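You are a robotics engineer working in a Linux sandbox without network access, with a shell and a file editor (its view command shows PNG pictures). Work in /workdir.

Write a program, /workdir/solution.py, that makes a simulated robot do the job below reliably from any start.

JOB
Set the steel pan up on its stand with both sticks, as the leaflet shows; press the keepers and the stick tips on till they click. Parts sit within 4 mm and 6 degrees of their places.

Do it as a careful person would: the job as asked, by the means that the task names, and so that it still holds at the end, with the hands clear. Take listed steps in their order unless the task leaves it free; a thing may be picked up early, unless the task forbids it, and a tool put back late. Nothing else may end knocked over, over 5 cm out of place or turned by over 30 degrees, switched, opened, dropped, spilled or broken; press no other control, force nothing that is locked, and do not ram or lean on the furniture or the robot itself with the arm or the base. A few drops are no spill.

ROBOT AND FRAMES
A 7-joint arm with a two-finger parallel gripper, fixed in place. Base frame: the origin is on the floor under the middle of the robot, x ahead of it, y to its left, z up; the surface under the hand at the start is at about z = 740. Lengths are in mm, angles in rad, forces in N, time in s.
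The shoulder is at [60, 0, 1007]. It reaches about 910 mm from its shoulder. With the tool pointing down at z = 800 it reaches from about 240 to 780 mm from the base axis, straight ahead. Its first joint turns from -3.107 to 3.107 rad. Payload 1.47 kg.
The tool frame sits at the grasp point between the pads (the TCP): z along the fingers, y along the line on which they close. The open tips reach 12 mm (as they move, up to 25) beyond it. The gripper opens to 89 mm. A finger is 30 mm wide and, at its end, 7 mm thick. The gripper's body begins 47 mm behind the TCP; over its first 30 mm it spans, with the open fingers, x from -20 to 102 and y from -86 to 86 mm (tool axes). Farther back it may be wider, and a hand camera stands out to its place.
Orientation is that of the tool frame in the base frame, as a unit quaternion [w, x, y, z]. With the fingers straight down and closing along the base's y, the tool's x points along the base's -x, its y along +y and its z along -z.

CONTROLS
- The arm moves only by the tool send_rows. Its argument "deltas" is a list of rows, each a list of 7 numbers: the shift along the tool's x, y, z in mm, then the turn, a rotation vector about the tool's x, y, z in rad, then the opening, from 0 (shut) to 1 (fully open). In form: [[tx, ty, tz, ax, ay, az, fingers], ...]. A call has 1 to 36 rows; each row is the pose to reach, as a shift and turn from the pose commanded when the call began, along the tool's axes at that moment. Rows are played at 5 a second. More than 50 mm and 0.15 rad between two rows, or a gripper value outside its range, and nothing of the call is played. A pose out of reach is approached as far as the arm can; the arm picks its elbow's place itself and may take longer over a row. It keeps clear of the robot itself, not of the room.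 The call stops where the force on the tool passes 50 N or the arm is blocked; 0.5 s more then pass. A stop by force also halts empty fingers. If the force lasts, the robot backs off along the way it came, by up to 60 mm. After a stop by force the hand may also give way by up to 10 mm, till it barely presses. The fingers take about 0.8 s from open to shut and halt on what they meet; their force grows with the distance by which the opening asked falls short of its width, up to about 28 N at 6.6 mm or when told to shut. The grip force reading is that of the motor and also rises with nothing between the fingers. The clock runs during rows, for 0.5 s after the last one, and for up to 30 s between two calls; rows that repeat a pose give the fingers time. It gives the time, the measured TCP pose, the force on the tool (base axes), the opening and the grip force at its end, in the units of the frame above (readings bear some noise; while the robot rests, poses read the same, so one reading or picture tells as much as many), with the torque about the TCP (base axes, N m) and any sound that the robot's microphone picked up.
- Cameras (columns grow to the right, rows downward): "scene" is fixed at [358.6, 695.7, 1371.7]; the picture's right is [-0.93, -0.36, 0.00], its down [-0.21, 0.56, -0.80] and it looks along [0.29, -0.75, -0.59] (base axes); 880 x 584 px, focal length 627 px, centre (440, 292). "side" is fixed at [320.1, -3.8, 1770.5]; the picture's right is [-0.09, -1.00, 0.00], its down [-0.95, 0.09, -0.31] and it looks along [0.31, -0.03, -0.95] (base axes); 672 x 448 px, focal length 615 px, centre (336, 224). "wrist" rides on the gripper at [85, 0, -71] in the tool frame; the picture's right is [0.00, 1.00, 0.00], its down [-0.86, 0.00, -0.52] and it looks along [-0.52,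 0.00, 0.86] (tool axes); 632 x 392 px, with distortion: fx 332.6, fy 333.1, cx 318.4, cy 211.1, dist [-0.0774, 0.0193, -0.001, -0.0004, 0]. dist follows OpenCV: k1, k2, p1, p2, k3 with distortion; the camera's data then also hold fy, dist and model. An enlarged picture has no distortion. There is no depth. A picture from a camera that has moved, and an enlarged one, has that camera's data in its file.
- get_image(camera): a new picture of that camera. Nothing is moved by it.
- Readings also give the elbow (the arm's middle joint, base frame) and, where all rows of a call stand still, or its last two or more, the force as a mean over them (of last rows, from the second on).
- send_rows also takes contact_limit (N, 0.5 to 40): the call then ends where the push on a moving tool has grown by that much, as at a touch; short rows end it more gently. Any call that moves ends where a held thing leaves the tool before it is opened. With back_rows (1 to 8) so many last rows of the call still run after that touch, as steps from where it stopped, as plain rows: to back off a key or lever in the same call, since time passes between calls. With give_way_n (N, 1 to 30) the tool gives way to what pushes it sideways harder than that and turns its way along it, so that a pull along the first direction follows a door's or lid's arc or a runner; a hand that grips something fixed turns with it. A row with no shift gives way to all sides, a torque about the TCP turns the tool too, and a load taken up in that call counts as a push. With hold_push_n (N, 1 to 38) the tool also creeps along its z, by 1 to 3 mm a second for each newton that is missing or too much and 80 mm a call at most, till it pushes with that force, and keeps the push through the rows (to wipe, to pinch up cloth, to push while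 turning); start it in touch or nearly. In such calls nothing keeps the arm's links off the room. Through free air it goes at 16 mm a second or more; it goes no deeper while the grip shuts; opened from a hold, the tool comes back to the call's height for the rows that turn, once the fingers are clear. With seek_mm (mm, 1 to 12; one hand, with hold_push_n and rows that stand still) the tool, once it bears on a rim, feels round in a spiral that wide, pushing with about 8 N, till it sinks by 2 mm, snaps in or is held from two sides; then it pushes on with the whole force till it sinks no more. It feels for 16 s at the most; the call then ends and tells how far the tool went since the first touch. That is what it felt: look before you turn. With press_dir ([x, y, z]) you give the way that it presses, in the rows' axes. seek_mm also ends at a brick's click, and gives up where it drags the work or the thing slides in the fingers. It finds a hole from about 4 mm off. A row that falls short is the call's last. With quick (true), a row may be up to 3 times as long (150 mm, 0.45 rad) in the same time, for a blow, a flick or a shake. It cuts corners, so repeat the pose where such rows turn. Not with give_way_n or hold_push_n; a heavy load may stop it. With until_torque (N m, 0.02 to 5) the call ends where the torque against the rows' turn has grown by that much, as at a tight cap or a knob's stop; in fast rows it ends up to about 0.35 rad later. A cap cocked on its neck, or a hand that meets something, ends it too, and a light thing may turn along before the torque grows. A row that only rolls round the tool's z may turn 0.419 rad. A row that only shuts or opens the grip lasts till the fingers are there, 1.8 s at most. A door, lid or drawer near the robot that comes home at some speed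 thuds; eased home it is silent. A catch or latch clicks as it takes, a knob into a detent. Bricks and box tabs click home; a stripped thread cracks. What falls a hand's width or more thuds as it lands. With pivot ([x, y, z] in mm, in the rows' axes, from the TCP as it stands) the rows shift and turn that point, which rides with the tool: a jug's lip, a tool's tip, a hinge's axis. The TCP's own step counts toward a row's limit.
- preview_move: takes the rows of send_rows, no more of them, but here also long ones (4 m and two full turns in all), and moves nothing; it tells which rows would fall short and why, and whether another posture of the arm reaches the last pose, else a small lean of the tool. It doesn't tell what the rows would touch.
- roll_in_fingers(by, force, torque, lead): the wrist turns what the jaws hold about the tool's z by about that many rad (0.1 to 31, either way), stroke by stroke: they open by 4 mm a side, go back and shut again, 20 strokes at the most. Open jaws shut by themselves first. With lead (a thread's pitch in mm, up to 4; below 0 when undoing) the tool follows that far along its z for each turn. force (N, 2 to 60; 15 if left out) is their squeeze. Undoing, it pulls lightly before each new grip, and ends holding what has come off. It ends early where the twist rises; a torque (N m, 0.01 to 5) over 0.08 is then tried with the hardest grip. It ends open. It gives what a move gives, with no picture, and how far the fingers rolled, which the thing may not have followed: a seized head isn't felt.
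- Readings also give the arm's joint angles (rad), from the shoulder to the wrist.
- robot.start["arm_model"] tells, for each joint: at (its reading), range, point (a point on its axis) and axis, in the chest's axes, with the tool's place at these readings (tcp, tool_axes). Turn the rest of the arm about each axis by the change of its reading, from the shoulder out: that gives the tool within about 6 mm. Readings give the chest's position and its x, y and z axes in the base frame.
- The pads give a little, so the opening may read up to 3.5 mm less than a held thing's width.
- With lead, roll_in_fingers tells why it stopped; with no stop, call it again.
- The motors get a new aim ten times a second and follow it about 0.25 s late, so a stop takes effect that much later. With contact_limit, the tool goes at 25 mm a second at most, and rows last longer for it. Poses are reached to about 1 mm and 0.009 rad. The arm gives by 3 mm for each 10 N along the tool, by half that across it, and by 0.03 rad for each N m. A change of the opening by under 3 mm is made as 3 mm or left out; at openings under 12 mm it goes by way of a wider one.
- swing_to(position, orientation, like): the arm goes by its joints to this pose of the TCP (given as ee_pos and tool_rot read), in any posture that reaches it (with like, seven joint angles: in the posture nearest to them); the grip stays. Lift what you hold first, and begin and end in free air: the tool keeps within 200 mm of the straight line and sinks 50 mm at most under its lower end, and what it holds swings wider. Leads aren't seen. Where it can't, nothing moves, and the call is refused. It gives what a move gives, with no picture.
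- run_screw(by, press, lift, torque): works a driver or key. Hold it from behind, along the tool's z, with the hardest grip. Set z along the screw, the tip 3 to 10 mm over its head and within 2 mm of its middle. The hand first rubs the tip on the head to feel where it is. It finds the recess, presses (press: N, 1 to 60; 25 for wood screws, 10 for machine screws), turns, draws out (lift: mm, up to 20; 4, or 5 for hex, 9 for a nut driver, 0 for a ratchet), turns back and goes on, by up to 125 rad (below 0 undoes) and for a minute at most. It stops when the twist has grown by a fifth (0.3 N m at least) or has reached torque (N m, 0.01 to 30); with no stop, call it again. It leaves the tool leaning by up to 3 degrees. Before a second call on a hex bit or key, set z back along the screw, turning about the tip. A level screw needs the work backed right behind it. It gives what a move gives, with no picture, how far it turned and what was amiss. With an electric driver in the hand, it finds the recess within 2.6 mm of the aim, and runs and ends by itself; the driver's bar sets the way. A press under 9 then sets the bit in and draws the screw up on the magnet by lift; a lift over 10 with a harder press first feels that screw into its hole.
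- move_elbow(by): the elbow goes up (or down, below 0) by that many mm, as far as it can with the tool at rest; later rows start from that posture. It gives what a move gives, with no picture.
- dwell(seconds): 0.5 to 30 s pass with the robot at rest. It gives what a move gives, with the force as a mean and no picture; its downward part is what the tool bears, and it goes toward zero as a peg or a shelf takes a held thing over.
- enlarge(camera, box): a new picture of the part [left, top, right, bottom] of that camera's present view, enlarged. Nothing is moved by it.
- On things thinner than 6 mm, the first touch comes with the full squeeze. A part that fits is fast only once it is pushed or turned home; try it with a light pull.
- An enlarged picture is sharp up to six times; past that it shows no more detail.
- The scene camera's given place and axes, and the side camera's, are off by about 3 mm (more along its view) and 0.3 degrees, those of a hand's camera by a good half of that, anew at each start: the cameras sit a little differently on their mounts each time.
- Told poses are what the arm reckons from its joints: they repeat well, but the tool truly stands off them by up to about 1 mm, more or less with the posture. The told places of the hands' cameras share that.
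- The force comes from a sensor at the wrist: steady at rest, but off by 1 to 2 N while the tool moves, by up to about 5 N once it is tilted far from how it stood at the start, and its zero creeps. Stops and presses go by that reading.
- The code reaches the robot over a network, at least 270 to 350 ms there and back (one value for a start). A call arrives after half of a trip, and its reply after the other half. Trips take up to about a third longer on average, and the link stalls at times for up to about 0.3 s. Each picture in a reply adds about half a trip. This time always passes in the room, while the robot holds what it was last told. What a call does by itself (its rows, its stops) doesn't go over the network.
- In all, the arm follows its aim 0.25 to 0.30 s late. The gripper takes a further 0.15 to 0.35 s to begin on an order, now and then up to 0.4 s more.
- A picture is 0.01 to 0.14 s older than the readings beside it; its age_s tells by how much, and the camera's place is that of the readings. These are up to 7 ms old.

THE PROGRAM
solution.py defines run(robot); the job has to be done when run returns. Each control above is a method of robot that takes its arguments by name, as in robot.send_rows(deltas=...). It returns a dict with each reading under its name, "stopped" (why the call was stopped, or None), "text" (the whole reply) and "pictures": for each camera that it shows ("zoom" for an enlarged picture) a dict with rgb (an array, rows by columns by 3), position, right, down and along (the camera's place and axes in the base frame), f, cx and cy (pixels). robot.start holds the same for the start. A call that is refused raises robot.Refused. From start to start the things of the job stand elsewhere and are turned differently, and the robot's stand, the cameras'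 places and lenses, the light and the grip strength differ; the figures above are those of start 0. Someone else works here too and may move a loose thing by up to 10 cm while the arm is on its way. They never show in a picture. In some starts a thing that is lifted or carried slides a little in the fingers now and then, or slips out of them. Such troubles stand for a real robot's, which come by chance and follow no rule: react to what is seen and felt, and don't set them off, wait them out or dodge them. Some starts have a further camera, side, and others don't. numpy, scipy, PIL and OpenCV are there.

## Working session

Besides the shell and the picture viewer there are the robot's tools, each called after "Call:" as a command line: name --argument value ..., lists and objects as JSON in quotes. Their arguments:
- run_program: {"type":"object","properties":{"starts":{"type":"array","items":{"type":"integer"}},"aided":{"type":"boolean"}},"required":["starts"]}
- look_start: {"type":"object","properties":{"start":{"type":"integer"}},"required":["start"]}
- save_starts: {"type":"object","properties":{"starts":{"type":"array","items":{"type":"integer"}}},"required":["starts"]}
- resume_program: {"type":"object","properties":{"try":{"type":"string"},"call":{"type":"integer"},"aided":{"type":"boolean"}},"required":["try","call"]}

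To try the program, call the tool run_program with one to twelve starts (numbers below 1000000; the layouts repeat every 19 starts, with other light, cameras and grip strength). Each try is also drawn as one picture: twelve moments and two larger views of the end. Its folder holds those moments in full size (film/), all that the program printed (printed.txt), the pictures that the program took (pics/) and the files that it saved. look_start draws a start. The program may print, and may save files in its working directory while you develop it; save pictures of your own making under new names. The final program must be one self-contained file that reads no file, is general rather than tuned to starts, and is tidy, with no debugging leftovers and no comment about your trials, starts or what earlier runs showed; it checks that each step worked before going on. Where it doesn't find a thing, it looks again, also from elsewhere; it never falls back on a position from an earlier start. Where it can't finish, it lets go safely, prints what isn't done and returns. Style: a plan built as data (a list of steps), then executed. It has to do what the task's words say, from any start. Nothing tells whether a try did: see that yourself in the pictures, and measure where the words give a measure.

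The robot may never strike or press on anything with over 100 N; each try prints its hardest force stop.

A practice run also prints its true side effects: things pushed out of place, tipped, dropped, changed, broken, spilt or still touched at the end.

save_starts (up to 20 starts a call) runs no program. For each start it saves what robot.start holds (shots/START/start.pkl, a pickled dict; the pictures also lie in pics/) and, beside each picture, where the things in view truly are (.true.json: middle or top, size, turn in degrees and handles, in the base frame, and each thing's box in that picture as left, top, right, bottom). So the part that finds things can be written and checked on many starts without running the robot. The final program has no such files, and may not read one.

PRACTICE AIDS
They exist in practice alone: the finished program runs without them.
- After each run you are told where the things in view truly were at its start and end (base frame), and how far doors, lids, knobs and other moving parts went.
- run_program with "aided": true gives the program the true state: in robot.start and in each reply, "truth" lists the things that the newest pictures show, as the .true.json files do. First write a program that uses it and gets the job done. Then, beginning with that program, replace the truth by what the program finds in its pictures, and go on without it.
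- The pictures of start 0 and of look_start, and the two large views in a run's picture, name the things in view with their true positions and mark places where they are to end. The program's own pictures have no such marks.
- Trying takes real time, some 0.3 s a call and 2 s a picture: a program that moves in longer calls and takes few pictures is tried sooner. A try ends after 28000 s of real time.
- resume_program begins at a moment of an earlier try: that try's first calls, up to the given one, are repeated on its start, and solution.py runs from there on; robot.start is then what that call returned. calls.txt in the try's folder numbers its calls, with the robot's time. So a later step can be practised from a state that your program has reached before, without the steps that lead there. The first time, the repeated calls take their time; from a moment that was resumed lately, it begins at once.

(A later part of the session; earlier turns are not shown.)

```bash
cd /workdir; ls; wc -l src/*.py; cat build.sh; cat src/10_geom.py src/20_fit.py
```

```text
base.py
build.sh
carry.py
cl.sh
core.py
dbg.py
dev.py
dumps.py
ed.py
inj.sh
inject.py
m_fing.py
m_pan.py
m_plinth.py
m_rest.py
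mkresume.sh
mont.py
pics
reach.py
rec.sh
res.sh
runs
see.py
seelab.py
shots
slides.py
solution.py
src
src_v1
start0
summ.sh
surv.py
t_case.py
t_chain.py
t_det.py
t_held.py
t_ident.py
t_ik.py
t_mc.py
t_patch.py
t_plan.py
t_rake.py
t_rake2.py
t_route.py
t_shade.py
t_slide.py
tight.pkl
tiptest.py
tri.py
v
whyno.py
zoom.py
  237 src/10_geom.py
  122 src/20_fit.py
  212 src/30_parts.py
   89 src/40_arm.py
  224 src/50_scene.py
   97 src/55_strays.py
  156 src/60_paths.py
  107 src/65_moves.py
  440 src/70_job.py
 1684 total
cd /workdir; cat src/*.py > core.py
if [ "$1" = final ]; then cp core.py solution.py; else cat core.py dev.py $1 > solution.py; fi
(cd /tmp && python3 -c "import sys; sys.path.insert(0,'/workdir'); sys.dont_write_bytecode=True; import solution")
"""Set the steel pan up on its stand, with both sticks.

PLAN lists the parts in the leaflet's order, each with its place on the plinth. For each step the robot finds the part
with its wrist camera, by fitting a model of it to the edges in the pictures, chooses a grip and a clear way, lets the
part down into its place, presses it till it clicks if it is of that sort, and looks whether it sits there. A part
that has been moved or has fallen is looked for again, and laid down in between if it has to be taken another way.

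Lengths are in mm, angles in rad, forces in N; a pose is a 4 x 4 matrix, in the base frame unless it says otherwise.
"""
from dataclasses import dataclass, replace
from functools import cache, cached_property
from itertools import product

import cv2
import numpy as np
from scipy import ndimage
from scipy.spatial.transform import Rotation

DEG = np.pi / 180
UP = np.array([0.0, 0.0, 1.0])
inv = np.linalg.inv


# ---------------------------------------------------------------- poses

def shift(x=0.0, y=0.0, z=0.0):
    T = np.eye(4)
    T[:3, 3] = x, y, z
    return T


def turn(x=0.0, y=0.0, z=0.0):
    T = np.eye(4)
    T[:3, :3] = Rotation.from_rotvec([x, y, z]).as_matrix()
    return T


def twist(v):
    """The pose given by a shift and a rotation vector."""
    return shift(*v[:3]) @ turn(*v[3:6])


def untwist(T):
    return np.r_[T[:3, 3], Rotation.from_matrix(T[:3, :3]).as_rotvec()]


def apply(T, points):
    return np.asarray(points, float) @ T[:3, :3].T + T[:3, 3]


def unit(vector):
    return vector / max(np.linalg.norm(vector), 1e-9)


def heading(T):
    return np.arctan2(T[1, 0], T[0, 0])


def wrap(angle, period=2 * np.pi):
    return (angle + period / 2) % period - period / 2


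def turned(T, like, pivot):
    """The pose T, turned about a point in the tool's frame till it is oriented like another."""
    return shift(*apply(T, pivot) - apply(like, pivot)) @ like


def hand(head=0.0, tilt=0.0):
    """Fingers down, the camera towards the heading, then tilted to point that way."""
    return turn(z=head) @ turn(y=-tilt) @ turn(x=np.pi)


# ---------------------------------------------------------------- shapes

class Solid:
    """A body swept through rings (half x, half y, z), square or round, as a mesh."""

    def __init__(self, rings, sides=4, at=np.eye(4), corner=0.0):
        if corner:
            a = (np.arange(4)[:, None] + np.linspace(0.01, 0.99, 5)).ravel() * np.pi / 2
            arc, radius = np.c_[np.cos(a), np.sin(a)], corner / np.array(rings[1][:2])
            outline, sides = np.sign(arc) * (1 - radius) + arc * radius, len(a)
        elif sides == 4:
            outline = np.array([[1, 1], [-1, 1], [-1, -1], [1, -1]], float)
        else:
            a = np.arange(sides) * 2 * np.pi / sides
            outline = np.c_[np.cos(a), np.sin(a)]
        rings = np.array(rings, float)
        local = np.concatenate([np.c_[outline * r[:2], np.full(sides, r[2])] for r in rings])
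        self.points = apply(at, local)
        self.at = at
        self.low, self.high = local.min(0), local.max(0)
        i = np.arange((len(rings) - 1) * sides)
        nxt = i - i % sides + (i + 1) % sides
        self.quads = np.c_[i, nxt, nxt + sides, i + sides]
        closed = np.allclose(rings[0], rings[-1])
        first = 0 if closed else sides
        # an edge is two points and the two quads that meet there
        self.edges = np.r_[np.c_[i, nxt, i, (i - sides) % len(i)][first:], np.c_[nxt, nxt + sides, i, nxt]]


def block(hx, hy, z0, z1, bevel=0.0, sides=4, at=np.eye(4), corner=0.0):
    top = [(hx, hy, z1 - bevel), (hx - bevel, hy - bevel, z1)] if bevel else [(hx, hy, z1)]
    return Solid([(0, 0, z0), (hx, hy, z0), *top, (0, 0, z1)], sides, at, corner)


def lathed(profile, sides, at=np.eye(4)):
    """A round body, given by its (radius, z) from the axis out and back to it."""
    return Solid([(radius, radius, z) for radius, z in profile], sides, at)


def sleeve(outer, inner, z0, z1, mouth, sides=4, at=np.eye(4)):
    """A wall round a hole whose upper rim is bevelled by mouth."""
    flare = (inner[0] + mouth, inner[1] + mouth)
    return Solid([(*outer, z0), (*outer, z1), (*flare, z1), (*inner, z1 - mouth), (*inner, z0), (*outer, z0)],
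                 sides, at)


class Shape:
    """Some solids taken as one rigid thing."""

    def __init__(self, *solids):
        self.solids = solids
        v0 = np.cumsum([0] + [len(s.points) for s in solids])
        f0 = np.cumsum([0] + [len(s.quads) for s in solids])
        self.points = P = np.concatenate([s.points for s in solids])
        self.quads = Q = np.concatenate([s.quads + v for s, v in zip(solids, v0)])
        edges = np.concatenate([s.edges + [v, v, f, f] for s, v, f in zip(solids, v0, f0)])
        normals = np.cross(P[Q[:, 2]] - P[Q[:, 0]], P[Q[:, 3]] - P[Q[:, 1]])
        self.normals = normals / np.linalg.norm(normals, axis=1, keepdims=True)
        self.edges = edges
        self.crease = np.sum(self.normals[edges[:, 2]] * self.normals[edges[:, 3]], 1) < np.cos(32 * DEG)
        self.triangles = np.r_[Q[:, :3], Q[:, [0, 2, 3]]]
        self.middle, self.size = (P.min(0) + P.max(0)) / 2, np.ptp(P, axis=0).max()

    @cached_property
    def skin(self):
        """Points all over the surface, and the same points a little inside it."""
        spacing = np.clip(self.size / 12, 3, 7)
        points, normals = [], []
        for (a, b, c, d), normal in zip(self.points[self.quads], self.normals):
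            counts = [int(max(np.linalg.norm(p), np.linalg.norm(q)) / spacing) + 2
                      for p, q in ((b - a, c - d), (d - a, c - b))]
            u, v = [g.reshape(-1, 1) for g in np.meshgrid(*[np.linspace(0, 1, n) for n in counts])]
            points.append((a + (b - a) * u) * (1 - v) + (d + (c - d) * u) * v)
            normals.append(np.tile(normal, (len(u), 1)))
        points, normals = np.concatenate(points), np.concatenate(normals)
        keep = np.unique(np.floor(points / spacing * 1.3), axis=0, return_index=True)[1]
        return points[keep], points[keep] - 1.5 * normals[keep]

    def hides(self, T, points):
        """Which of the points lie behind this shape; T and the points are in a camera's frame."""
        A, B, C = apply(T, self.points)[self.triangles].transpose(1, 0, 2)
        duals = np.stack([np.cross(B, C), np.cross(C, A), np.cross(A, B)])
        volume = np.sum(A * duals[0], 1)
        facing = volume < -1e-3
        weights = (duals[:, facing] / volume[facing, None]) @ points.T
        nearer = weights.sum(0) > 1 + 0.6 / np.linalg.norm(points, axis=1)
        return ((weights.min(0) >= 0) & nearer).any(0)


# ---------------------------------------------------------------- pictures

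TINTS = {"table": (0.0, 0.0), "grey": (0.32, 0.02), "wood": (0.57, -0.36), "yellow": (0.57, -1.0),
         "green": (-0.33, -0.3), "orange": (0.95, -0.68), "red": (1.25, -0.05), "blue": (-0.4, 0.45)}
COLOURS = [*TINTS, "black", "unseen"]
UNSEEN = COLOURS.index("unseen")


def codes(colours):
    return [COLOURS.index(colour) for colour in colours]


def colour_share(labels, colours):
    """The share of the labels in sight that are one of the colours."""
    labels = np.concatenate(labels)
    return np.isin(labels, codes(colours)).sum() / ((labels != UNSEEN).sum() + 2)


class View:
    """A picture with its camera's pose and lens."""

    def __init__(self, picture):
        self.rgb = np.asarray(picture["rgb"], np.float32)
        self.size = np.array(self.rgb.shape[1::-1])
        self.pose = shift(*picture["position"])
        axes = np.c_[picture["right"], picture["down"], picture["along"]]
        self.pose[:3, :3] = Rotation.from_matrix(axes).as_matrix()
        self.focal = np.array([picture["f"], picture.get("fy", picture["f"])], float)
        self.centre = np.array([picture["cx"], picture["cy"]], float) - 0.5
        self.dist = np.array(picture.get("dist", np.zeros(5)), float)
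        self.covers = []

    def pixels(self, points):
        """Where points given in the camera's frame show."""
        x, y = np.clip(points[:, :2] / np.maximum(points[:, 2:], 1.0), -3, 3).T
        k1, k2, p1, p2, k3 = self.dist
        r = x * x + y * y
        gain = 1 + r * (k1 + r * (k2 + r * k3))
        bent = np.c_[x * gain + 2 * p1 * x * y + p2 * (r + 2 * x * x), y * gain + 2 * p2 * x * y + p1 * (r + 2 * y * y)]
        return bent * self.focal + self.centre

    def project(self, points):
        return self.pixels(apply(inv(self.pose), np.atleast_2d(points)))

    def inside(self, pixels, margin=0):
        return ((pixels >= margin) & (pixels <= self.size - 1 - margin)).all(1)

    @cached_property
    def labels(self):
        """The colour of each pixel, judged against the table's so that the light doesn't matter."""
        light = np.log(cv2.blur(self.rgb, (3, 3)) + 6)
        tint = np.dstack([light[..., 0] - light[..., 1], light[..., 2] - light[..., 1], light.max(2)])
        teal = (tint[..., 0] < -0.14) & (tint[..., 1] > -0.28)
        tint -= np.median(tint[teal], 0) if teal.any() else 0
        labels = np.argmin([np.hypot(tint[..., 0] - a, tint[..., 1] - b) for a, b in TINTS.values()], 0)
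        labels[(labels == COLOURS.index("grey")) & (tint[..., 2] < -0.35)] = COLOURS.index("black")
        for shape, T in self.covers:
            labels[self.mask(shape, T, 3)] = UNSEEN
        return labels.astype(np.uint8)

    def mask(self, shape, T, grow):
        """The pixels that a shape covers; T is its pose in the camera's frame."""
        mask = np.zeros(self.rgb.shape[:2], np.uint8)
        for quad in self.pixels(apply(T, shape.points))[shape.quads]:
            cv2.fillConvexPoly(mask, np.rint(quad).astype(np.int32), 1)
        return cv2.dilate(mask, np.ones((2 * grow + 1,) * 2, np.uint8)) > 0

    def light_at(self, points):
        return ndimage.map_coordinates(np.log(self.rgb.max(2) + 6), self.project(points).T[::-1], order=1)

    def labels_at(self, points, labels=None):
        pixels = np.rint(self.project(points)).astype(int)
        seen = self.inside(pixels)
        found = np.full(len(pixels), UNSEEN)
        found[seen] = (self.labels if labels is None else labels)[pixels[seen, 1], pixels[seen, 0]]
        return found


# ---------------------------------------------------------------- fitting shapes to the edges in pictures

class Trace:
    """The visible edges of a shape in one view, cut into pieces, and the picture's edges across each piece."""

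    def __init__(self, view, shape, T, reach, others=(), colours=COLOURS):
        self.view = view
        points = apply(T, shape.points)
        front = np.sum((shape.normals @ T[:3, :3].T) * points[shape.quads[:, 0]], 1) < 0
        a, b = front[shape.edges[:, 2]], front[shape.edges[:, 3]]
        drawn = (a != b) | (a & shape.crease)
        ends, outline = shape.edges[drawn, :2], (a != b)[drawn]
        pixels = view.pixels(points)
        length = np.linalg.norm(pixels[ends[:, 1]] - pixels[ends[:, 0]], axis=1)
        count = np.where(length > 1.5, np.clip(np.ceil(length / 12), 1, 80), 0).astype(int)
        edge = np.repeat(np.arange(len(ends)), count)
        share = (np.arange(len(edge)) - np.repeat(np.cumsum(count) - count, count) + 0.5) / count[edge]
        start, line = points[ends[edge, 0]], points[ends[edge, 1]] - points[ends[edge, 0]]
        middle = start + line * share[:, None]
        at = view.pixels(middle)
        seen = view.inside(at, 4) & (middle[:, 2] > 20)
        for cover, place in [(shape, T), *view.covers, *others]:
            seen[seen] = ~cover.hides(place, middle[seen])
        edge, middle, self.at = edge[seen], middle[seen], at[seen]
        along = view.pixels(middle + line[seen] * 0.5 / count[edge, None]) - self.at
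        half = np.linalg.norm(along, axis=1)
        self.across = np.c_[along[:, 1], -along[:, 0]] / np.maximum(half, 1e-6)[:, None]
        self.weight = np.minimum(half / 6, 1)
        self.outline = outline[edge]
        self.points = apply(inv(T), middle)
        self.scale = view.focal[0] / middle[:, 2]
        self.span = int(np.clip(reach * np.median(self.scale), 4, 60)) + 3 if len(edge) else 4
        self.steps = np.arange(-self.span, self.span + 1.0)
        self.peaks = np.zeros((len(edge), len(self.steps)))
        self.places = self.peaks + self.steps
        if len(edge):
            self.scan(along, colours)

    def scan(self, along, colours):
        """Find the picture's edges across each piece; those beside one of the colours count for more."""
        grid = self.at[:, None] + self.steps[:, None] * self.across[:, None]
        scans = [(grid + along[:, None] * t).astype(np.float32) for t in np.linspace(-0.8, 0.8, 7)]
        colour = np.mean([cv2.remap(self.view.rgb, scan, None, cv2.INTER_LINEAR, borderMode=cv2.BORDER_REPLICATE)
                          for scan in scans], 0)
        slope = ndimage.gaussian_filter1d(np.sqrt(colour + 8), 0.8, axis=1, order=1, mode="nearest")
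        slope = np.linalg.norm(slope, axis=2)
        before, after = np.roll(slope, 1, 1), np.roll(slope, -1, 1)
        peak = (slope > before) & (slope >= after)
        peak[:, [0, -1]] = False
        self.places += peak * 0.5 * (before - after) / np.minimum(before - 2 * slope + after, -1e-9)
        labels = cv2.remap(self.view.labels, scans[3], None, cv2.INTER_NEAREST, borderMode=cv2.BORDER_REPLICATE)
        beside = ndimage.maximum_filter1d(np.isin(labels, codes([*colours, "unseen"])), 7, axis=1)
        self.peaks = peak * np.where(beside, 1, 0.45) * slope ** 2 / (slope ** 2 + 0.25 ** 2)

    def offsets(self, T):
        """How far each piece moves across itself, in pixels, if the shape stands at T."""
        return np.sum((self.view.pixels(apply(T, self.points)) - self.at) * self.across, 1)


def solve(traces, slopes, x, sigma, search):
    """The change of the parameters x that lays the traces best on the pictures' edges."""
    span = max(t.span for t in traces)

    def stack(name):
        return np.concatenate([np.pad(getattr(t, name), [(0, 0), (span - t.span,) * 2]) for t in traces])

    peaks, places = stack("peaks"), stack("places")
    weight = np.concatenate([t.weight for t in traces])
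    scale = np.concatenate([t.scale for t in traces])
    J = slopes * sigma
    rows = np.arange(len(J))[:, None]
    fine = np.maximum(0.7, 0.2 * scale)[:, None]

    def pull(step, width):
        miss = places - (J @ step)[:, None]
        belief = peaks * np.exp(-0.5 * (miss / width) ** 2)
        total = belief.sum(1)
        return (belief * places).sum(1) / (total + 1e-9), belief.max(1), total / (total + 0.15)

    def refine(step, widths):
        for width in widths:
            target, _, trust = pull(step, fine * width)
            w = weight * trust / (2 * fine[:, 0] * width) ** 2
            step = np.linalg.solve((J.T * w) @ J + np.eye(len(x)), (J.T * w) @ target - x / sigma)
        return step

    def merit(step):
        return weight @ pull(step, fine * 1.3)[1] - 0.5 * np.sum((step + x / sigma) ** 2)

    steps = [refine(np.zeros(len(x)), (2, 1.4, 1, 1))]
    if search:
        blur = max(1.0, span / 12)
        table = ndimage.gaussian_filter1d(ndimage.maximum_filter1d(peaks, int(2 * blur) | 1, axis=1), blur, axis=1)
        table[:, [0, -1]] = 0
        draws = np.random.default_rng(0).normal(size=(len(x), 3000)) * np.linspace(0.2, 1.2, 3000)
        score = weight @ table[rows, np.clip(np.rint(J @ draws).astype(int) + span, 0, 2 * span)]
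        steps += [refine(draws[:, k], (4, 3, 2, 1.4, 1, 1)) for k in np.argsort(-score)[:6]]
    step = max(steps, key=merit)
    return step * sigma, pull(step, fine * 2)[1]


def align(items, place, sigma, reach, colours=COLOURS):
    """Fit parameters of spread sigma; place(x) gives the pose of each (view, shape, others) in its camera's frame.

    Returns the parameters, the share of the edges that the pictures bear out, and the length of these less that
    of the others."""
    sigma = np.asarray(sigma, float)
    x = np.zeros(len(sigma))
    for k in range(3):
        traces = [Trace(view, shape, T, reach if k == 0 else reach / 3, others, colours)
                  for (view, shape, others), T in zip(items, place(x))]
        outline = np.concatenate([t.weight * t.outline for t in traces])
        if outline.sum() < 2:
            return x, 0.0, 0.0
        slopes = np.array([np.concatenate([t.offsets(T) for t, T in zip(traces, place(x + d))]) / d.sum()
                           for d in np.diag(sigma * 0.02)]).T
        step, support = solve(traces, slopes, x, sigma, k == 0)
        x = x + step
    edges, seen = np.concatenate([t.weight for t in traces]), support > 0.3
    return x, max(w @ seen / max(w.sum(), 6) for w in (outline, edges)), edges @ (2 * seen - 1)
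```

```bash
cd /workdir; cat src/30_parts.py src/55_strays.py
```

```text
# ---------------------------------------------------------------- the parts (origin: middle of the underside)

SOCKETS = [shift(112, 0, 20), shift(-112, 0, 20)]
HOLDERS = [shift(148, -38, 20), shift(-148, -38, 20)]
POST_SLEEVES = [shift(-90, 0, 12), shift(-30, 0, 12)]
STICK_SLEEVES = [shift(35, 0, 12), shift(90, 0, 12)]
HALVES = [turn(), turn(z=np.pi)]
UPRIGHT, ON_FACE, ON_EDGE, UPSIDE_DOWN = turn(), turn(y=np.pi / 2), turn(x=np.pi / 2), turn(x=np.pi)
ASLANT = turn(x=55 * DEG)        # a flat part that is let go like this falls flat
POST_HEIGHT, STICK_HEIGHT, PIN_HEIGHT, SLOT_FLOOR = 166.0, 135.0, 86.0, 140.0

PLINTH = Shape(block(164.85, 57.7, 0, 19.2),
               *[sleeve((14, 19), (8.35, 13.35), 0, 32, 1.5, at=T) for T in SOCKETS],
               *[sleeve((10.4, 10.4), (5.4, 5.4), 0, 30, 1.6, 20, T) for T in HOLDERS])
RACK = Shape(block(110, 32, 0, 11.2),
             *[sleeve((16, 21), (8.6, 13.7), 0, 23.5, 1.5, at=T) for T in POST_SLEEVES],
             *[sleeve((11.4, 11.4), (5.5, 5.5), 0, 24, 1.6, 20, T) for T in STICK_SLEEVES])
POST = Shape(Solid([(0, 0, 0), (6.8, 11.8, 0), (8, 13, 1.2), (8, 13, SLOT_FLOOR), (0, 0, SLOT_FLOOR)]),
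             *[Solid([(0, 0, SLOT_FLOOR), (8, 4.25, SLOT_FLOOR), (8, 4.25, 163.5), (6.7, 1.9, POST_HEIGHT),
                      (0, 0, POST_HEIGHT)], at=shift(y=y)) for y in (-8.75, 8.75)])
EYE = [(16, 20, 0), (16, 20, 12), (10.3, 15.3, 12), (8.8, 13.75, 10.4), (8.8, 13.75, 1.6), (10.3, 15.3, 0), (16, 20, 0)]
BRACE = Shape(block(96, 11.65, 0, 11.6), *[Solid(EYE, at=T @ shift(112)) for T in HALVES])
DRUM = lathed([(0, 0), (90, 0), (90, 54.7), (90.9, 55), (90.9, 56), (89, 58.3), (0, 43)], 48)
PIN = [(0, 92.7), (3.5, 92.7), (3.5, 123), (5.2, 123), (6.7, 124.5), (6.7, 127), (0, 127)]
PAN = Shape(DRUM, *[block(1.2, 12, 56, 102, at=T @ shift(91.5)) for T in HALVES],
            *[lathed(PIN, 12, T @ shift(z=PIN_HEIGHT) @ turn(y=np.pi / 2)) for T in HALVES])
KEEPER = Shape(Solid([(0, 0, 11.5), (8.3, 13.3, 11.5), (8.3, 13.3, 0), (11.4, 16.4, 0), (11.4, 16.4, 16.8),
                      (0, 0, 16.8)]))
STICK = Shape(lathed([(0, 0), (3.8, 0), (5, 1.2), (5, 133.8), (3.8, STICK_HEIGHT), (0, STICK_HEIGHT)], 20))
TIP = Shape(lathed([(0, 16.3), (5.2, 16.3), (5.2, 0), (9.5, 0), (9.5, 17.3), (7.1, 19.7), (0, 21)], 20))


def tip_depth(opening):
    """How far the fingers reach beyond the TCP."""
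    return np.sqrt(55 ** 2 - (opening / 2 - 9) ** 2) - 29.85


def fingers(opening, filled=False):
    """The two fingers in the tool's frame: pad, plate and rib, each filled in up to the pad's face if so asked."""
    solids = []
    for half in HALVES:
        at = half @ shift(0, opening / 2, tip_depth(opening)) @ turn(x=-np.pi / 2)
        solids += [block(14.7, 18.7, 0, 2, at=at @ shift(y=19.2), corner=2.75),
                   block(16, 19.5, 0 if filled else 2, 7, at=at @ shift(y=19.5), corner=2.8),
                   block(7.5, 20, 0 if filled else 7, 14, at=at @ shift(y=30.6))]
    return Shape(*solids)


def knuckles(opening):
    return [block(14, opening / 2 + 23, -24, tip_depth(opening) - 38), block(14, min(86, opening / 2 + 48), -55, -24)]


HAND_BODY = [block(25, 54, -77, -47), block(38, 55, -150, -77), block(45, 45, -290, -150),
             block(12, 22, -125, -77, at=shift(-50)), block(34, 20, -104, -62, at=shift(74))]


@dataclass(eq=False)
class Grip:
    """A way to hold a thing."""
    pose: np.ndarray             # of the tool, in the thing's frame
    width: float                 # between the pads
    cost: float = 0.0


def side_grips(head, width, half, slants):
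    """Grips for a thing that is not upright. It has a face half from its axis, towards head, which it may lie on.

    A slant is the fingers' angle from the thing's downward axis, the height on it that they reach to, and a cost."""
    grips = []
    for angle, end, cost in slants:
        for camera in HALVES:
            tool = hand(0, angle * DEG) @ camera
            x, _, z = apply(tool, fingers(width).points).T
            reach = z.min() if angle < 90 else z.max() if angle > 90 else 0
            pose = turn(z=head) @ shift(half - 1.2 - x.max() if angle < 180 else 0, 0, end - reach) @ tool
            grips.append(Grip(pose, width, 150 + cost))
    return grips


@dataclass(frozen=True)
class Skew:
    """How the fingers may come in off a grip where there is no room for it; the part gives way as they close."""
    yaw: float = 0.0
    roll: float = 0.0
    back: float = 0.0

    @property
    def cost(self):
        return 100 * (abs(self.yaw) + abs(self.roll)) + 8 * self.back

    def of(self, tool):
        return turned(tool, turn(z=self.yaw) @ tool @ turn(x=self.roll), [0, 0, 18]) @ shift(z=-self.back)


SQUARE = Skew()
YAWS = tuple(Skew(yaw=a * DEG) for a in (-55, -30, 30, 55))
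ROLLS = tuple(Skew(roll=a * DEG, back=back) for a in (-45, -25, -12, 0, 12, 25, 45) for back in (0, 4, 7))


@dataclass(eq=False)
class Kind:
    """A sort of thing: its looks, and the ways to hold it."""
    name: str
    shape: Shape
    colours: tuple
    turns: list                  # turns about its upright that leave it the same
    grips: list = ()
    rests: list = (UPRIGHT,)     # the ways it can be laid on a level top
    mark: tuple = ()             # points and their colours, which tell how it is turned
    skews: tuple = (SQUARE, *YAWS)
    hollow: bool = False         # whether it is a cap, open at its underside
    soft: bool = False

    @property
    def sag(self):
        """How far it can slide down in the fingers and still be held."""
        return min(0.7 * np.ptp(self.shape.points[:, 2]), 42)

    def resting(self, rest):
        """The pose in which it lies that way on the plane z = 0, its middle over the origin."""
        T = rest @ shift(*-self.shape.middle)
        return shift(z=-apply(T, self.shape.points)[:, 2].min()) @ T

    def with_low_grips(self):
        """Add grips that get at a small thing from all sides and from aslant, however it lies."""
        for rest, head, tilt in product(self.rests, (0, 90, 180, 270), (0, 30, 45, 58)):
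            if head and abs(rest[2, 2]) > 0.5 and len(self.turns) > 2:
                continue
            lying, tool = turn(z=head * DEG) @ self.resting(rest), hand(0, tilt * DEG)
            width = round(np.ptp(apply(lying, self.shape.points)[:, 1]))
            x, _, z = min(apply(tool, fingers(width).points), key=lambda point: point[2])
            self.grips.append(Grip(inv(lying) @ shift(-x if tilt else 0, 0, 2 - z) @ tool, width, 200 + tilt))
        return self


ALL_ROUND = [turn(z=a * DEG) for a in range(0, 360, 15)]
METAL = ("grey", "black", "wood", "red")
POST_SLANTS = [(35, 85, 60), (45, 62, 0), (55, 62, 0), (45, 100, 120),
               (90, 76, 0), (90, 45, 30), (90, 110, 30), (90, 14, 80), (90, 148, 80), (130, 104, 120), (130, 50, 160)]
BRACE_HOLDS = [(27, 30.5, 25, 0), (27, 30.5, -15, 60), (10, 28.5, 0, 80), (10, 28.5, 45, 90), (10, 28.5, -45, 90),
               (0, 26.5, 0, 120)]
STICK_SLANTS = [(35, 55, 10), (45, 55, 0), (55, 55, 0), (45, 90, 80),
                (90, 68, 0), (90, 35, 20), (90, 100, 20), (90, 10, 50), (90, 125, 50), (130, 90, 80), (130, 40, 100)]
KEEPER_SLANTS = [(35, 1.2, 0), (55, 1.2, 0), (90, 8.4, 0), (125, 15.6, 0), (145, 15.6, 0), (180, 14, 0)]
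TIP_SLANTS = [(35, -8, 0), (55, -11, 0), (90, 9, 0), (125, 24, 0), (145, 22, 0), (180, 18, 0)]

PLINTH_KIND = Kind("plinth", PLINTH, ("black",), HALVES,
                   mark=(np.concatenate([s.points[20:60] for s in PLINTH.solids[3:]]), ("wood", "yellow", "orange")))
RACK_KIND = Kind("rack", RACK, ("wood", "yellow", "blue"), HALVES)
POST_KIND = Kind("fork post", POST, ("yellow",), HALVES,
                 [*[Grip(shift(z=148) @ hand(np.pi / 2, a * DEG) @ shift(z=-6), 16, 0.6 * a) for a in range(0, 50, 7)],
                  *side_grips(0, 26, 8, POST_SLANTS), *side_grips(np.pi / 2, 16, 13, POST_SLANTS)],
                 [UPRIGHT, ON_FACE, ON_EDGE])
BRACE_KIND = Kind("brace", BRACE, ("green",), HALVES,
                  [*[Grip(shift(x, 0, z) @ hand(0, a * DEG), 24, cost) for a, z, x, cost in BRACE_HOLDS],
                   *[Grip(shift(x, 22, 6) @ inv(ON_EDGE) @ hand(0, a * DEG) @ camera, 12, 150 + abs(x))
                     for x, a, camera in product((0, -45, 45), (0, -25, 25), HALVES)]],
                  [UPRIGHT, ON_EDGE, ASLANT], skews=YAWS + ROLLS)
PAN_KIND = Kind("pan", PAN, METAL, HALVES,
                [Grip(shift(x, 21.4, 92.5) @ hand(-np.pi / 2), 2.4, cost) for x, cost in ((-91.5, 0), (91.5, 60))],
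                mark=(np.array([[x * side, 0, PIN_HEIGHT] for x in range(98, 127, 2) for side in (1, -1)]), METAL))
KEEPER_KIND = Kind("keeper", KEEPER, ("black",), HALVES,
                   [Grip(shift(z=27.5) @ hand(), 33), Grip(shift(z=27.5) @ hand(np.pi / 2), 23, 80),
                    *side_grips(0, 33, 11.4, KEEPER_SLANTS), *side_grips(np.pi / 2, 23, 16.4, KEEPER_SLANTS)],
                   [UPRIGHT, ON_FACE, ON_EDGE, UPSIDE_DOWN], hollow=True).with_low_grips()
STICK_KIND = Kind("stick", STICK, ("wood", "blue"), ALL_ROUND,
                  [*[Grip(shift(z=119) @ hand(0, a * DEG) @ shift(z=-6), 10, 0.5 * a) for a in (0, 8, 16, 24)],
                   *side_grips(0, 10, 5, STICK_SLANTS)],
                  [ON_FACE], (np.array([[0, 0, z] for z in range(15, 45, 3)]), ("blue",)))
TIP_KIND = Kind("stick tip", TIP, ("orange",), ALL_ROUND,
                [Grip(shift(z=28) @ hand(), 19), *side_grips(0, 19, 9.5, TIP_SLANTS)],
                [UPRIGHT, ON_FACE, UPSIDE_DOWN], hollow=True, soft=True).with_low_grips()
COUNTS = {PAN_KIND: 1, BRACE_KIND: 1, POST_KIND: 2, STICK_KIND: 2, KEEPER_KIND: 2, TIP_KIND: 2}
RACK_SEATS = {POST_KIND: POST_SLEEVES, STICK_KIND: STICK_SLEEVES}


@dataclass(eq=False)
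class Thing:
    """A thing that has been found."""
    kind: Kind
    pose: np.ndarray
    seat: np.ndarray = None      # its place on the plinth, once it is mounted

    @property
    def middle(self):
        return apply(self.pose, self.kind.shape.middle)

    @property
    def upended(self):
        """Its pose if it were turned end for end."""
        return self.pose @ shift(z=2 * self.kind.shape.middle[2]) @ UPSIDE_DOWN

    @property
    def racked(self):
        return self.kind in RACK_SEATS and self.seat is None and self.pose[2, 2] > 0.97

    def mark_shown(self, views):
        points, colours = self.kind.mark
        return colour_share([view.labels_at(apply(self.pose, points)) for view in views], colours)

    def hollow_shown(self, views):
        """How much more the underside looks like a hole, darker than its rim, than the top does."""
        points, shades = self.kind.shape.skin[0], []
        rim = points[points[:, 2] == 0]
        for end in (self.pose, self.upended):
            seen = [np.median(view.light_at(apply(end, 0.92 * rim)))
                    - np.percentile(view.light_at(apply(end, 0.4 * rim)), 25)
                    for view in views if unit((end - view.pose)[:3, 3]) @ end[:3, 2] > 0.3]
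            shades.append(np.clip(max(seen, default=0.12), 0, 0.32))
        return shades[0] - shades[1]


# ---------------------------------------------------------------- things that have fallen or been moved

def patches(scene, kind, views):
    """The middles of the patches in space that show a kind's colours and belong to nothing known.

    Those of about its size come first, and those with the bare table all round them."""
    cells, heights = GRID[::2, ::2], np.arange(6, 150, 8)
    points = np.stack(np.broadcast_arrays(cells[..., :1], cells[..., 1:], scene.table + heights), -1)
    found = np.array([view.labels_at(points.reshape(-1, 3), image).reshape(points.shape[:3])
                      for view, image in zip(views, scene.unexplained(views, False))])
    hits = np.isin(found, codes(kind.colours)).sum(0)
    misses = (found != UNSEEN).sum(0) - hits
    inland = scene.clearance()[::2, ::2, None]
    weight = np.where(hits > 1, hits >= 3 * misses, 0.3 * (hits > misses) * (heights == heights[0])) * (inland > 0)
    groups, count = ndimage.label(weight > 0, np.ones((3, 3, 3)))
    sizes, plain = [ndimage.sum(w, groups, np.arange(1, count + 1)) for w in (weight, weight * (inland > heights))]
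    usual = len(kind.shape.skin[0]) * np.clip(kind.shape.size / 12, 3, 7) ** 2 / 80
    merits = np.minimum(sizes, usual ** 2 / sizes) * (0.05 + plain / sizes) * (sizes > usual / 25)
    for group in np.argsort(-merits)[:5]:
        if merits[group]:
            yield np.average(points[groups == group + 1], 0, weight[groups == group + 1])


def outline_fits(scene, kind, centre, views):
    """Some poses near a point, best first, in which a kind of thing stays within its colours in all the views."""
    rng, maps = np.random.default_rng(0), []
    for view, image in zip(views, scene.unexplained(views, False)):
        own, shared, unseen = [ndimage.distance_transform_edt(~np.isin(labels, codes(colours))) for labels, colours in
                               ((image, kind.colours), (view.labels, kind.colours), (image, ["unseen"]))]
        maps.append(np.minimum.reduce([own, shared + 1.5, unseen + 4]))
    inner = [Shape(solid).skin[1] for solid in kind.shape.solids]
    sample = np.concatenate([rng.choice(points, 20 if number else 50) for number, points in enumerate(inner)])
    sample -= kind.shape.middle
    rests = {id(rest): rest for rest in (UPRIGHT, *kind.rests)}.values()
    starts = np.array([shift(*centre) @ turn(z=a * DEG) @ rest for rest in rests for a in range(0, 360, 30)])

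    def misfit(poses):
        points = np.einsum("nij,kj->nki", poses[:, :3, :3], sample) + poses[:, None, :3, 3]
        cost = np.maximum(scene.table - points[..., 2], 0).max(1)
        cost += 60 / kind.shape.size * (1 - np.sum(poses[:, 2, :3] * starts[:, 2, :3], 1)) * 20
        for view, distance in zip(views, maps):
            pixels = np.clip(np.rint(view.project(points.reshape(-1, 3))), 0, view.size - 1).astype(int)
            scale = np.linalg.norm(centre - view.pose[:3, 3]) / view.focal[0]
            off = np.where(view.inside(pixels, 1), distance[pixels[:, 1], pixels[:, 0]], 4) * scale
            cost += np.sqrt(1 + off).reshape(len(poses), -1).mean(1) * 6 / len(views)
        return cost

    poses, costs = starts.copy(), misfit(starts)
    for size in np.geomspace(1, 0.04, 400):
        step = rng.normal(size=6) * (rng.random(6) < 0.5) * ([5 + kind.shape.size / 15] * 3 + [0.25] * 3)
        tried = poses @ twist(step * size)
        new = misfit(tried)
        poses[new < costs], costs = tried[new < costs], np.minimum(new, costs)
    kept = []
    for pose in poses[np.argsort(costs)]:
        if all(np.trace((inv(other) @ pose @ T)[:3, :3]) < 2.3 for other in kept for T in kind.turns):
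            kept.append(pose)
    return [pose @ shift(*-kind.shape.middle) for pose in kept[:8]]


def settled(thing, table):
    """A thing's pose with a face exactly level, and exactly on the table, if it is nearly so."""
    pose, middle = thing.pose, thing.middle
    if len(thing.kind.turns) > 2:
        pose = pose @ turn(z=np.arctan2(-pose[2, 1], -pose[2, 0]))
    face = pose[:3, :3] @ unit(np.rint(pose[2, :3]))
    if np.linalg.norm(np.cross(face, UP)) * thing.kind.shape.size < 4:
        pose = shift(*middle) @ turn(*np.cross(face, UP)) @ shift(*-middle) @ pose
    height = apply(pose, thing.kind.shape.points)[:, 2].min() - table
    return shift(z=-height) @ pose if height < 2.5 else pose


def judged(scene, thing, views):
    """Fit a thing that may lie in any way; returns whether the views bear it out, and how well."""
    kind = thing.kind
    for spread in (3, 1.5):
        spreads = spread * np.repeat([1, min(0.06, 2 / kind.shape.size)], 3)
        thing.pose, support, merit = scene.fit(thing, views, spreads, 3 * spread, shift(*thing.middle))
    merit *= 1 + 0.1 * thing.pose[2, 2]
    if kind.mark:
        merit *= 1 + thing.mark_shown(views)
    if kind.hollow:
        merit *= 1 + 1.5 * thing.hollow_shown(views)
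    return support > 0.7 and merit > 10 and scene.shows(thing, views) > 0.5, merit


def identify(scene, kind, centre, views):
    """The thing near a point, in whatever way it lies, or None if the views don't bear one out."""
    things = [Thing(kind, pose) for pose in outline_fits(scene, kind, centre, views)]
    verdicts = {thing: judged(scene, thing, views) for thing in things}
    twin = Thing(kind, max(verdicts, key=verdicts.get).upended)
    verdicts[twin] = judged(scene, twin, views)
    thing = max(verdicts, key=verdicts.get)
    thing.pose = settled(thing, scene.table)
    return thing if verdicts[thing][0] else None
```

```bash
cd /workdir; cat src/40_arm.py src/50_scene.py
```

```text
# ---------------------------------------------------------------- the arm

class Trouble(Exception):
    """A step did not go as planned."""


FULL_OPENING = 89.0
SHOULDER = np.array([60.0, 0.0, 1007.0])
POSTURE = [0, 0, 0, 1.7, 0, 1.4, 0]


def between(A, B, share):
    step = untwist(inv(A) @ B)
    return A @ twist(step * share)


def divide(poses, step, angle=0.13):
    """Poses along the straight lines through these, at most a step apart; the first one is left out."""
    out = []
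    for A, B in zip(poses, poses[1:]):
        move = untwist(inv(A) @ B)
        count = int(np.ceil(max(np.linalg.norm(move[:3]) / step, np.linalg.norm(move[3:]) / angle, 1)))
        out += [A @ twist(move * k / count) for k in range(1, count + 1)]
    return out


class Arm:
    """The robot's controls in terms of poses in the base frame, and its newest readings."""

    def __init__(self, robot):
        self.robot = robot
        self.clicked = False
        self.note(robot.start)
        self.aim = self.pose         # the pose last commanded
        self.opening = self.width    # the opening last commanded

    def note(self, reply):
        w, x, y, z = reply["tool_rot"]
        self.pose = shift(*reply["ee_pos"]) @ turn(*Rotation.from_quat([x, y, z, w]).as_rotvec())
        self.width = reply["gripper_width"]
        self.force = np.array(reply["contact_force"], float)
        self.joints = np.array(reply["joint angles"], float)
        self.clicked |= any(line.startswith("heard") and ("snap" in line or "click" in line)
                            for line in reply["text"].splitlines())

    @property
    def wrist_flipped(self):
        return abs(self.joints[4]) > 2.3 or self.joints[5] < -0.2

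    @property
    def elbow_aside(self):
        return abs(self.joints[2]) > 1.2

    def play(self, poses, **options):
        """Go through the poses, a row each; returns why the arm stopped early, if it did."""
        for first in range(0, len(poses), 36):
            batch = poses[first:first + 36]
            rows = [[*untwist(inv(self.aim) @ T).tolist(), self.opening / FULL_OPENING] for T in batch]
            try:
                reply = self.robot.send_rows(deltas=rows, **options)
            except self.robot.Refused as refusal:
                return f"the move is refused: {refusal}"
            self.note(reply)
            if reply["stopped"] or "out of reach" in reply["text"]:
                self.aim = self.pose
                return reply["stopped"] or "the pose is out of reach"
            # out of touch, the measured pose keeps rounding from adding up in the aim
            pressing = self.force[2] > 2
            self.aim = batch[-1] if pressing else between(batch[-1], self.pose, 0.3)
        return None

    def move(self, *poses, step=40.0, **options):
        return self.play(divide([self.aim, *poses], step), **options)

    def grip(self, opening):
        self.opening = opening
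        for _ in range(5):
            if not self.play([self.aim] * 2):
                return

    def swing(self, T):
        x, y, z, w = Rotation.from_matrix(T[:3, :3]).as_quat()
        try:
            self.note(self.robot.swing_to(position=T[:3, 3].tolist(), orientation=[w, x, y, z], like=POSTURE))
        except self.robot.Refused as refusal:
            print(f"The arm keeps its posture: {refusal}")
        self.aim = self.pose


# ---------------------------------------------------------------- knowing where things are

CELL = 2.5
GRID = np.stack(np.meshgrid(np.arange(250, 950, CELL), np.arange(-620, 620, CELL), indexing="ij"), -1)
LYING_FLAT = (3, 3, 0.5, 0.002, 0.002, 0.04)
STANDING_LOOSE = (1.2, 1.2, 0.5, 0.012, 0.012, 0.03)


def cells_of(points):
    """The grid's indices of the cells under these points."""
    index = np.rint((points[..., :2] - GRID[0, 0]) / CELL).astype(int)
    return tuple(np.moveaxis(np.clip(index, 0, np.array(GRID.shape[:2]) - 1), -1, 0))


def top_view(views, labels, z, colours):
    """How surely each cell of the grid, taken at height z, shows one of the colours."""
    points = np.c_[GRID.reshape(-1, 2), np.full(GRID.size // 2, z)]
    votes, total = 0.0, 1e-3
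    for view, image in zip(views, labels):
        found = view.labels_at(points, image)
        rays = points - view.pose[:3, 3]
        weight = (rays[:, 2] ** 2 / np.sum(rays ** 2, 1)) ** 4 * (found != UNSEEN)
        votes = votes + weight * np.array([np.isin(found, codes(c)) for c in colours])
        total = total + weight
    return (votes / total).reshape(-1, *GRID.shape[:2]).astype(np.float32)


def likely_poses(kind, views, labels, table):
    """Upright poses on the table, best first, at which the outline of a kind of thing fits its colour."""
    like, bare = top_view(views, labels, table + 0.8 * kind.shape.solids[0].high[2], [kind.colours, ["table"]])
    radius = np.linalg.norm(kind.shape.points[:, :2], axis=1).max()
    yaws = np.zeros(1) if kind in (PAN_KIND, TIP_KIND) else np.arange(0, np.pi, 6 / radius)
    half, scores = int(radius / CELL) + 7, []
    for yaw in yaws:
        inside = np.zeros((2 * half + 1,) * 2, np.uint8)
        for quad in apply(turn(z=yaw), kind.shape.points)[kind.shape.quads][..., 1::-1]:
            cv2.fillConvexPoly(inside, np.rint((quad / CELL + half) * 16).astype(np.int32), 1, shift=4)
        ring = cv2.dilate(inside, np.ones((11, 11), np.uint8)) - cv2.dilate(inside, np.ones((5, 5), np.uint8))
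        scores.append(cv2.filter2D(like - bare, -1, inside / inside.sum())
                      + cv2.filter2D(bare, -1, ring / ring.sum()) - 1)
    score, best = np.max(scores, 0), np.argmax(scores, 0)
    for _ in range(4):
        cell = np.unravel_index(score.argmax(), score.shape)
        if score[cell] < 0.15:
            return
        yield shift(*GRID[cell], table) @ turn(z=yaws[best[cell]])
        score[np.linalg.norm(GRID - GRID[cell], axis=2) < max(15, 0.3 * radius)] = -1


class Scene:
    """The wrist camera, and the things that it has found."""

    def __init__(self, arm):
        self.arm = arm
        self.error = np.eye(4)       # of the camera's told pose on the hand
        self.mount = None            # its true pose there
        self.things = []
        self.plinth = None
        self.table = 740.0
        self.clutter = np.zeros((0, 3))
        self.ground = np.zeros(GRID.shape[:2], bool)     # the cells that are known to be table

    def look(self):
        view = View(self.arm.robot.get_image(camera="wrist")["pictures"]["wrist"])
        view.tool, view.opening = self.arm.pose, self.arm.width
        view.mount = self.mount = self.error @ inv(view.tool) @ view.pose
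        view.pose = view.tool @ view.mount
        view.covers = [(Shape(*fingers(view.opening).solids, knuckles(view.opening)[0]), inv(view.mount))]
        return view

    def calibrate(self, views):
        """Find how the camera truly sits on the hand, from the fingers in its pictures."""
        def error(x):
            return views[0].mount @ twist(x) @ inv(views[0].mount)

        for view in views:
            view.covers = []
        x, support, _ = align([(view, fingers(view.opening), ()) for view in views],
                              lambda x: [inv(error(x) @ view.mount) for view in views], [1, 1, 2, .002, .002, .002], 4)
        if support > 0.5:
            self.error = error(x) @ self.error

    def fit(self, thing, views, spread, reach, frame=None):
        """Fit a thing to the views; returns its new pose and, as align does, how well they bear it out.

        spread is how far it may have shifted and turned, in the given frame or else in its own."""
        frame = thing.pose if frame is None else frame
        local = inv(frame) @ thing.pose
        items = [(view, thing.kind.shape, [(other.kind.shape, inv(view.pose) @ other.pose)
                                           for other in self.things if other is not thing]) for view in views]
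        x, support, merit = align(items, lambda x: [inv(view.pose) @ frame @ twist(x) @ local for view in views],
                                  spread, reach, thing.kind.colours)
        pose = frame @ twist(x) @ local
        if len(thing.kind.turns) > 2:
            pose = pose @ turn(z=-heading(inv(thing.pose) @ pose))
        return pose, support, merit

    def shows(self, thing, views):
        """The share of a thing's visible surface that has its colour in the views."""
        found = []
        for view in views:
            points = apply(thing.pose, thing.kind.shape.skin[1])
            points = points[::1 + len(points) // 300]
            for other in self.things:
                if other is not thing:
                    points = points[~other.kind.shape.hides(inv(view.pose) @ other.pose, apply(inv(view.pose), points))]
            found.append(view.labels_at(points))
        return colour_share(found, thing.kind.colours)

    def locate(self, thing, views, spread, reach, frame=None, least=0.55):
        """Bring a thing's pose up to date if the views show it near there, and tell whether they do."""
        before = thing.pose
        thing.pose, support, _ = self.fit(thing, views, spread, reach, frame)
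        if support < least or self.shows(thing, views) < np.interp(support, (0.55, 0.85, 0.9), (0.5, 0.2, 0)):
            thing.pose = before
            return False
        if thing is self.plinth:
            thing.pose = shift(*thing.pose[:2, 3], self.table) @ turn(z=heading(thing.pose))
            for part in self.mounted():
                part.pose = thing.pose @ inv(before) @ part.pose
        return True

    def seated(self, part, seat):
        """The pose at a seat on the plinth that is turned most like the part."""
        home = self.plinth.pose @ seat
        return home @ min(part.kind.turns, key=lambda T: abs(heading(inv(part.pose) @ home @ T)))

    def mounted(self):
        return [t for t in self.things if t.seat is not None]

    def loose(self, kind):
        return [t for t in self.things if t.seat is None and t.kind is kind]

    def missing(self, kind):
        return sum(t.kind is kind for t in self.things) < COUNTS.get(kind, 1)

    def unexplained(self, views, wholly=True):
        """The views' colour labels with the known things blanked, wholly or but for what may lie on their bodies."""
        images = [view.labels.copy() for view in views]
        for view, image in zip(views, images):
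            for thing in self.things:
                for number, solid in enumerate(thing.kind.shape.solids):
                    mask = view.mask(solid, inv(view.pose) @ thing.pose, 2)
                    if not wholly and number == 0:
                        mask &= np.isin(image, codes(thing.kind.colours))
                    image[mask] = UNSEEN
        return images

    def search(self, kind, views):
        """Add the missing things of a kind that stand upright on the table."""
        height = 3 if kind in (PLINTH_KIND, PAN_KIND) else 0.7
        spread = (4, 4, height, 0.002, 0.002, 0.04 if kind.shape.size > 100 else 0.2)
        for pose in likely_poses(kind, views, self.unexplained(views), self.table) if self.missing(kind) else ():
            tried = [Thing(kind, pose @ turn(z=a * DEG)) for a in range(0, 360, 2 if kind is PAN_KIND else 180)]
            thing = max(tried, key=lambda t: t.mark_shown(views) if kind.mark else self.fit(t, views, spread, 9)[2])
            if self.missing(kind) and self.locate(thing, views, spread, 9):
                self.things.append(thing)

    def search_rack(self, views):
        """Add the rack, and the posts and sticks that stand in it."""
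        self.things = [t for t in self.things if not t.racked]
        self.search(RACK_KIND, views)
        for rack, (kind, seats) in product(self.loose(RACK_KIND), RACK_SEATS.items()):
            for seat in seats:
                thing = Thing(kind, rack.pose @ seat)
                if self.missing(kind) and self.locate(thing, views, STANDING_LOOSE, 4):
                    self.things.append(thing)

    def map_clutter(self, views):
        """Take whatever is neither table nor a known thing for a steep heap to keep away from."""
        images = [view.labels.copy() for view in views]
        for image, blanked in zip(images, self.unexplained(views)):
            image[image != blanked] = COLOURS.index("table")
        bare, other = top_view(views, images, self.table, [["table"], COLOURS[1:-1]])
        self.ground[1:-1, 1:-1] = ndimage.binary_fill_holes(self.ground | (bare > 0.05))[1:-1, 1:-1]
        height = 1.5 * CELL * ndimage.distance_transform_edt(bare < 0.05)
        keep = (height > 10) & (height < 260) & ndimage.maximum_filter(other > 0.95, 41)
        keep[np.arange(len(keep)) % 4 > 0] = keep[:, np.arange(keep.shape[1]) % 4 > 0] = False
        self.clutter = np.c_[GRID[keep], self.table + height[keep]]

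    def find_plinth(self, views):
        """Find the plinth, with what is mounted on it, where it was or else anywhere."""
        if self.plinth and self.locate(self.plinth, views, LYING_FLAT, 8):
            return True
        parts, others = self.mounted(), [t for t in self.things if t.seat is None and t is not self.plinth]
        self.things = []
        self.search(PLINTH_KIND, views)
        found = bool(self.things)
        if found:
            self.plinth = self.things[0]
            self.table = self.plinth.pose[2, 3] if abs(self.plinth.pose[2, 3] - self.table) > 4 else self.table
            for part in parts:
                part.pose = self.plinth.pose @ part.seat
        self.things = [self.plinth, *parts, *others] if self.plinth else []
        return found

    def survey(self, views):
        """Keep the things that are still where they were; at first, find them as they are laid out."""
        for thing in [t for t in self.things if t.seat is None and t is not self.plinth and not t.racked]:
            if not self.locate(thing, views, (1, 1, 0.3, 0.002, 0.002, 0.01), 4, shift(*thing.middle)):
                self.things.remove(thing)
        if self.missing(RACK_KIND):
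            self.search_rack(views)
        if not self.ground.any():
            for kind in (PAN_KIND, BRACE_KIND, KEEPER_KIND, TIP_KIND):
                self.search(kind, views)
        self.map_clutter(views)

    def obstacles(self, *skip):
        points = [apply(t.pose, t.kind.shape.skin[0]) for t in self.things if t not in skip]
        return np.concatenate([self.clutter, *points])

    def hidden(self, points, camera):
        """The share of the points that known things hide from a camera."""
        local = apply(inv(camera), points)
        return np.any([t.kind.shape.hides(inv(camera) @ t.pose, local) for t in self.things], 0).mean()

    def clearance(self, points=np.zeros((0, 3))):
        """How far each cell is from the table's edge and from the points."""
        free = self.ground.copy()
        free[cells_of(points)] = False
        return CELL * ndimage.distance_transform_edt(free)
```

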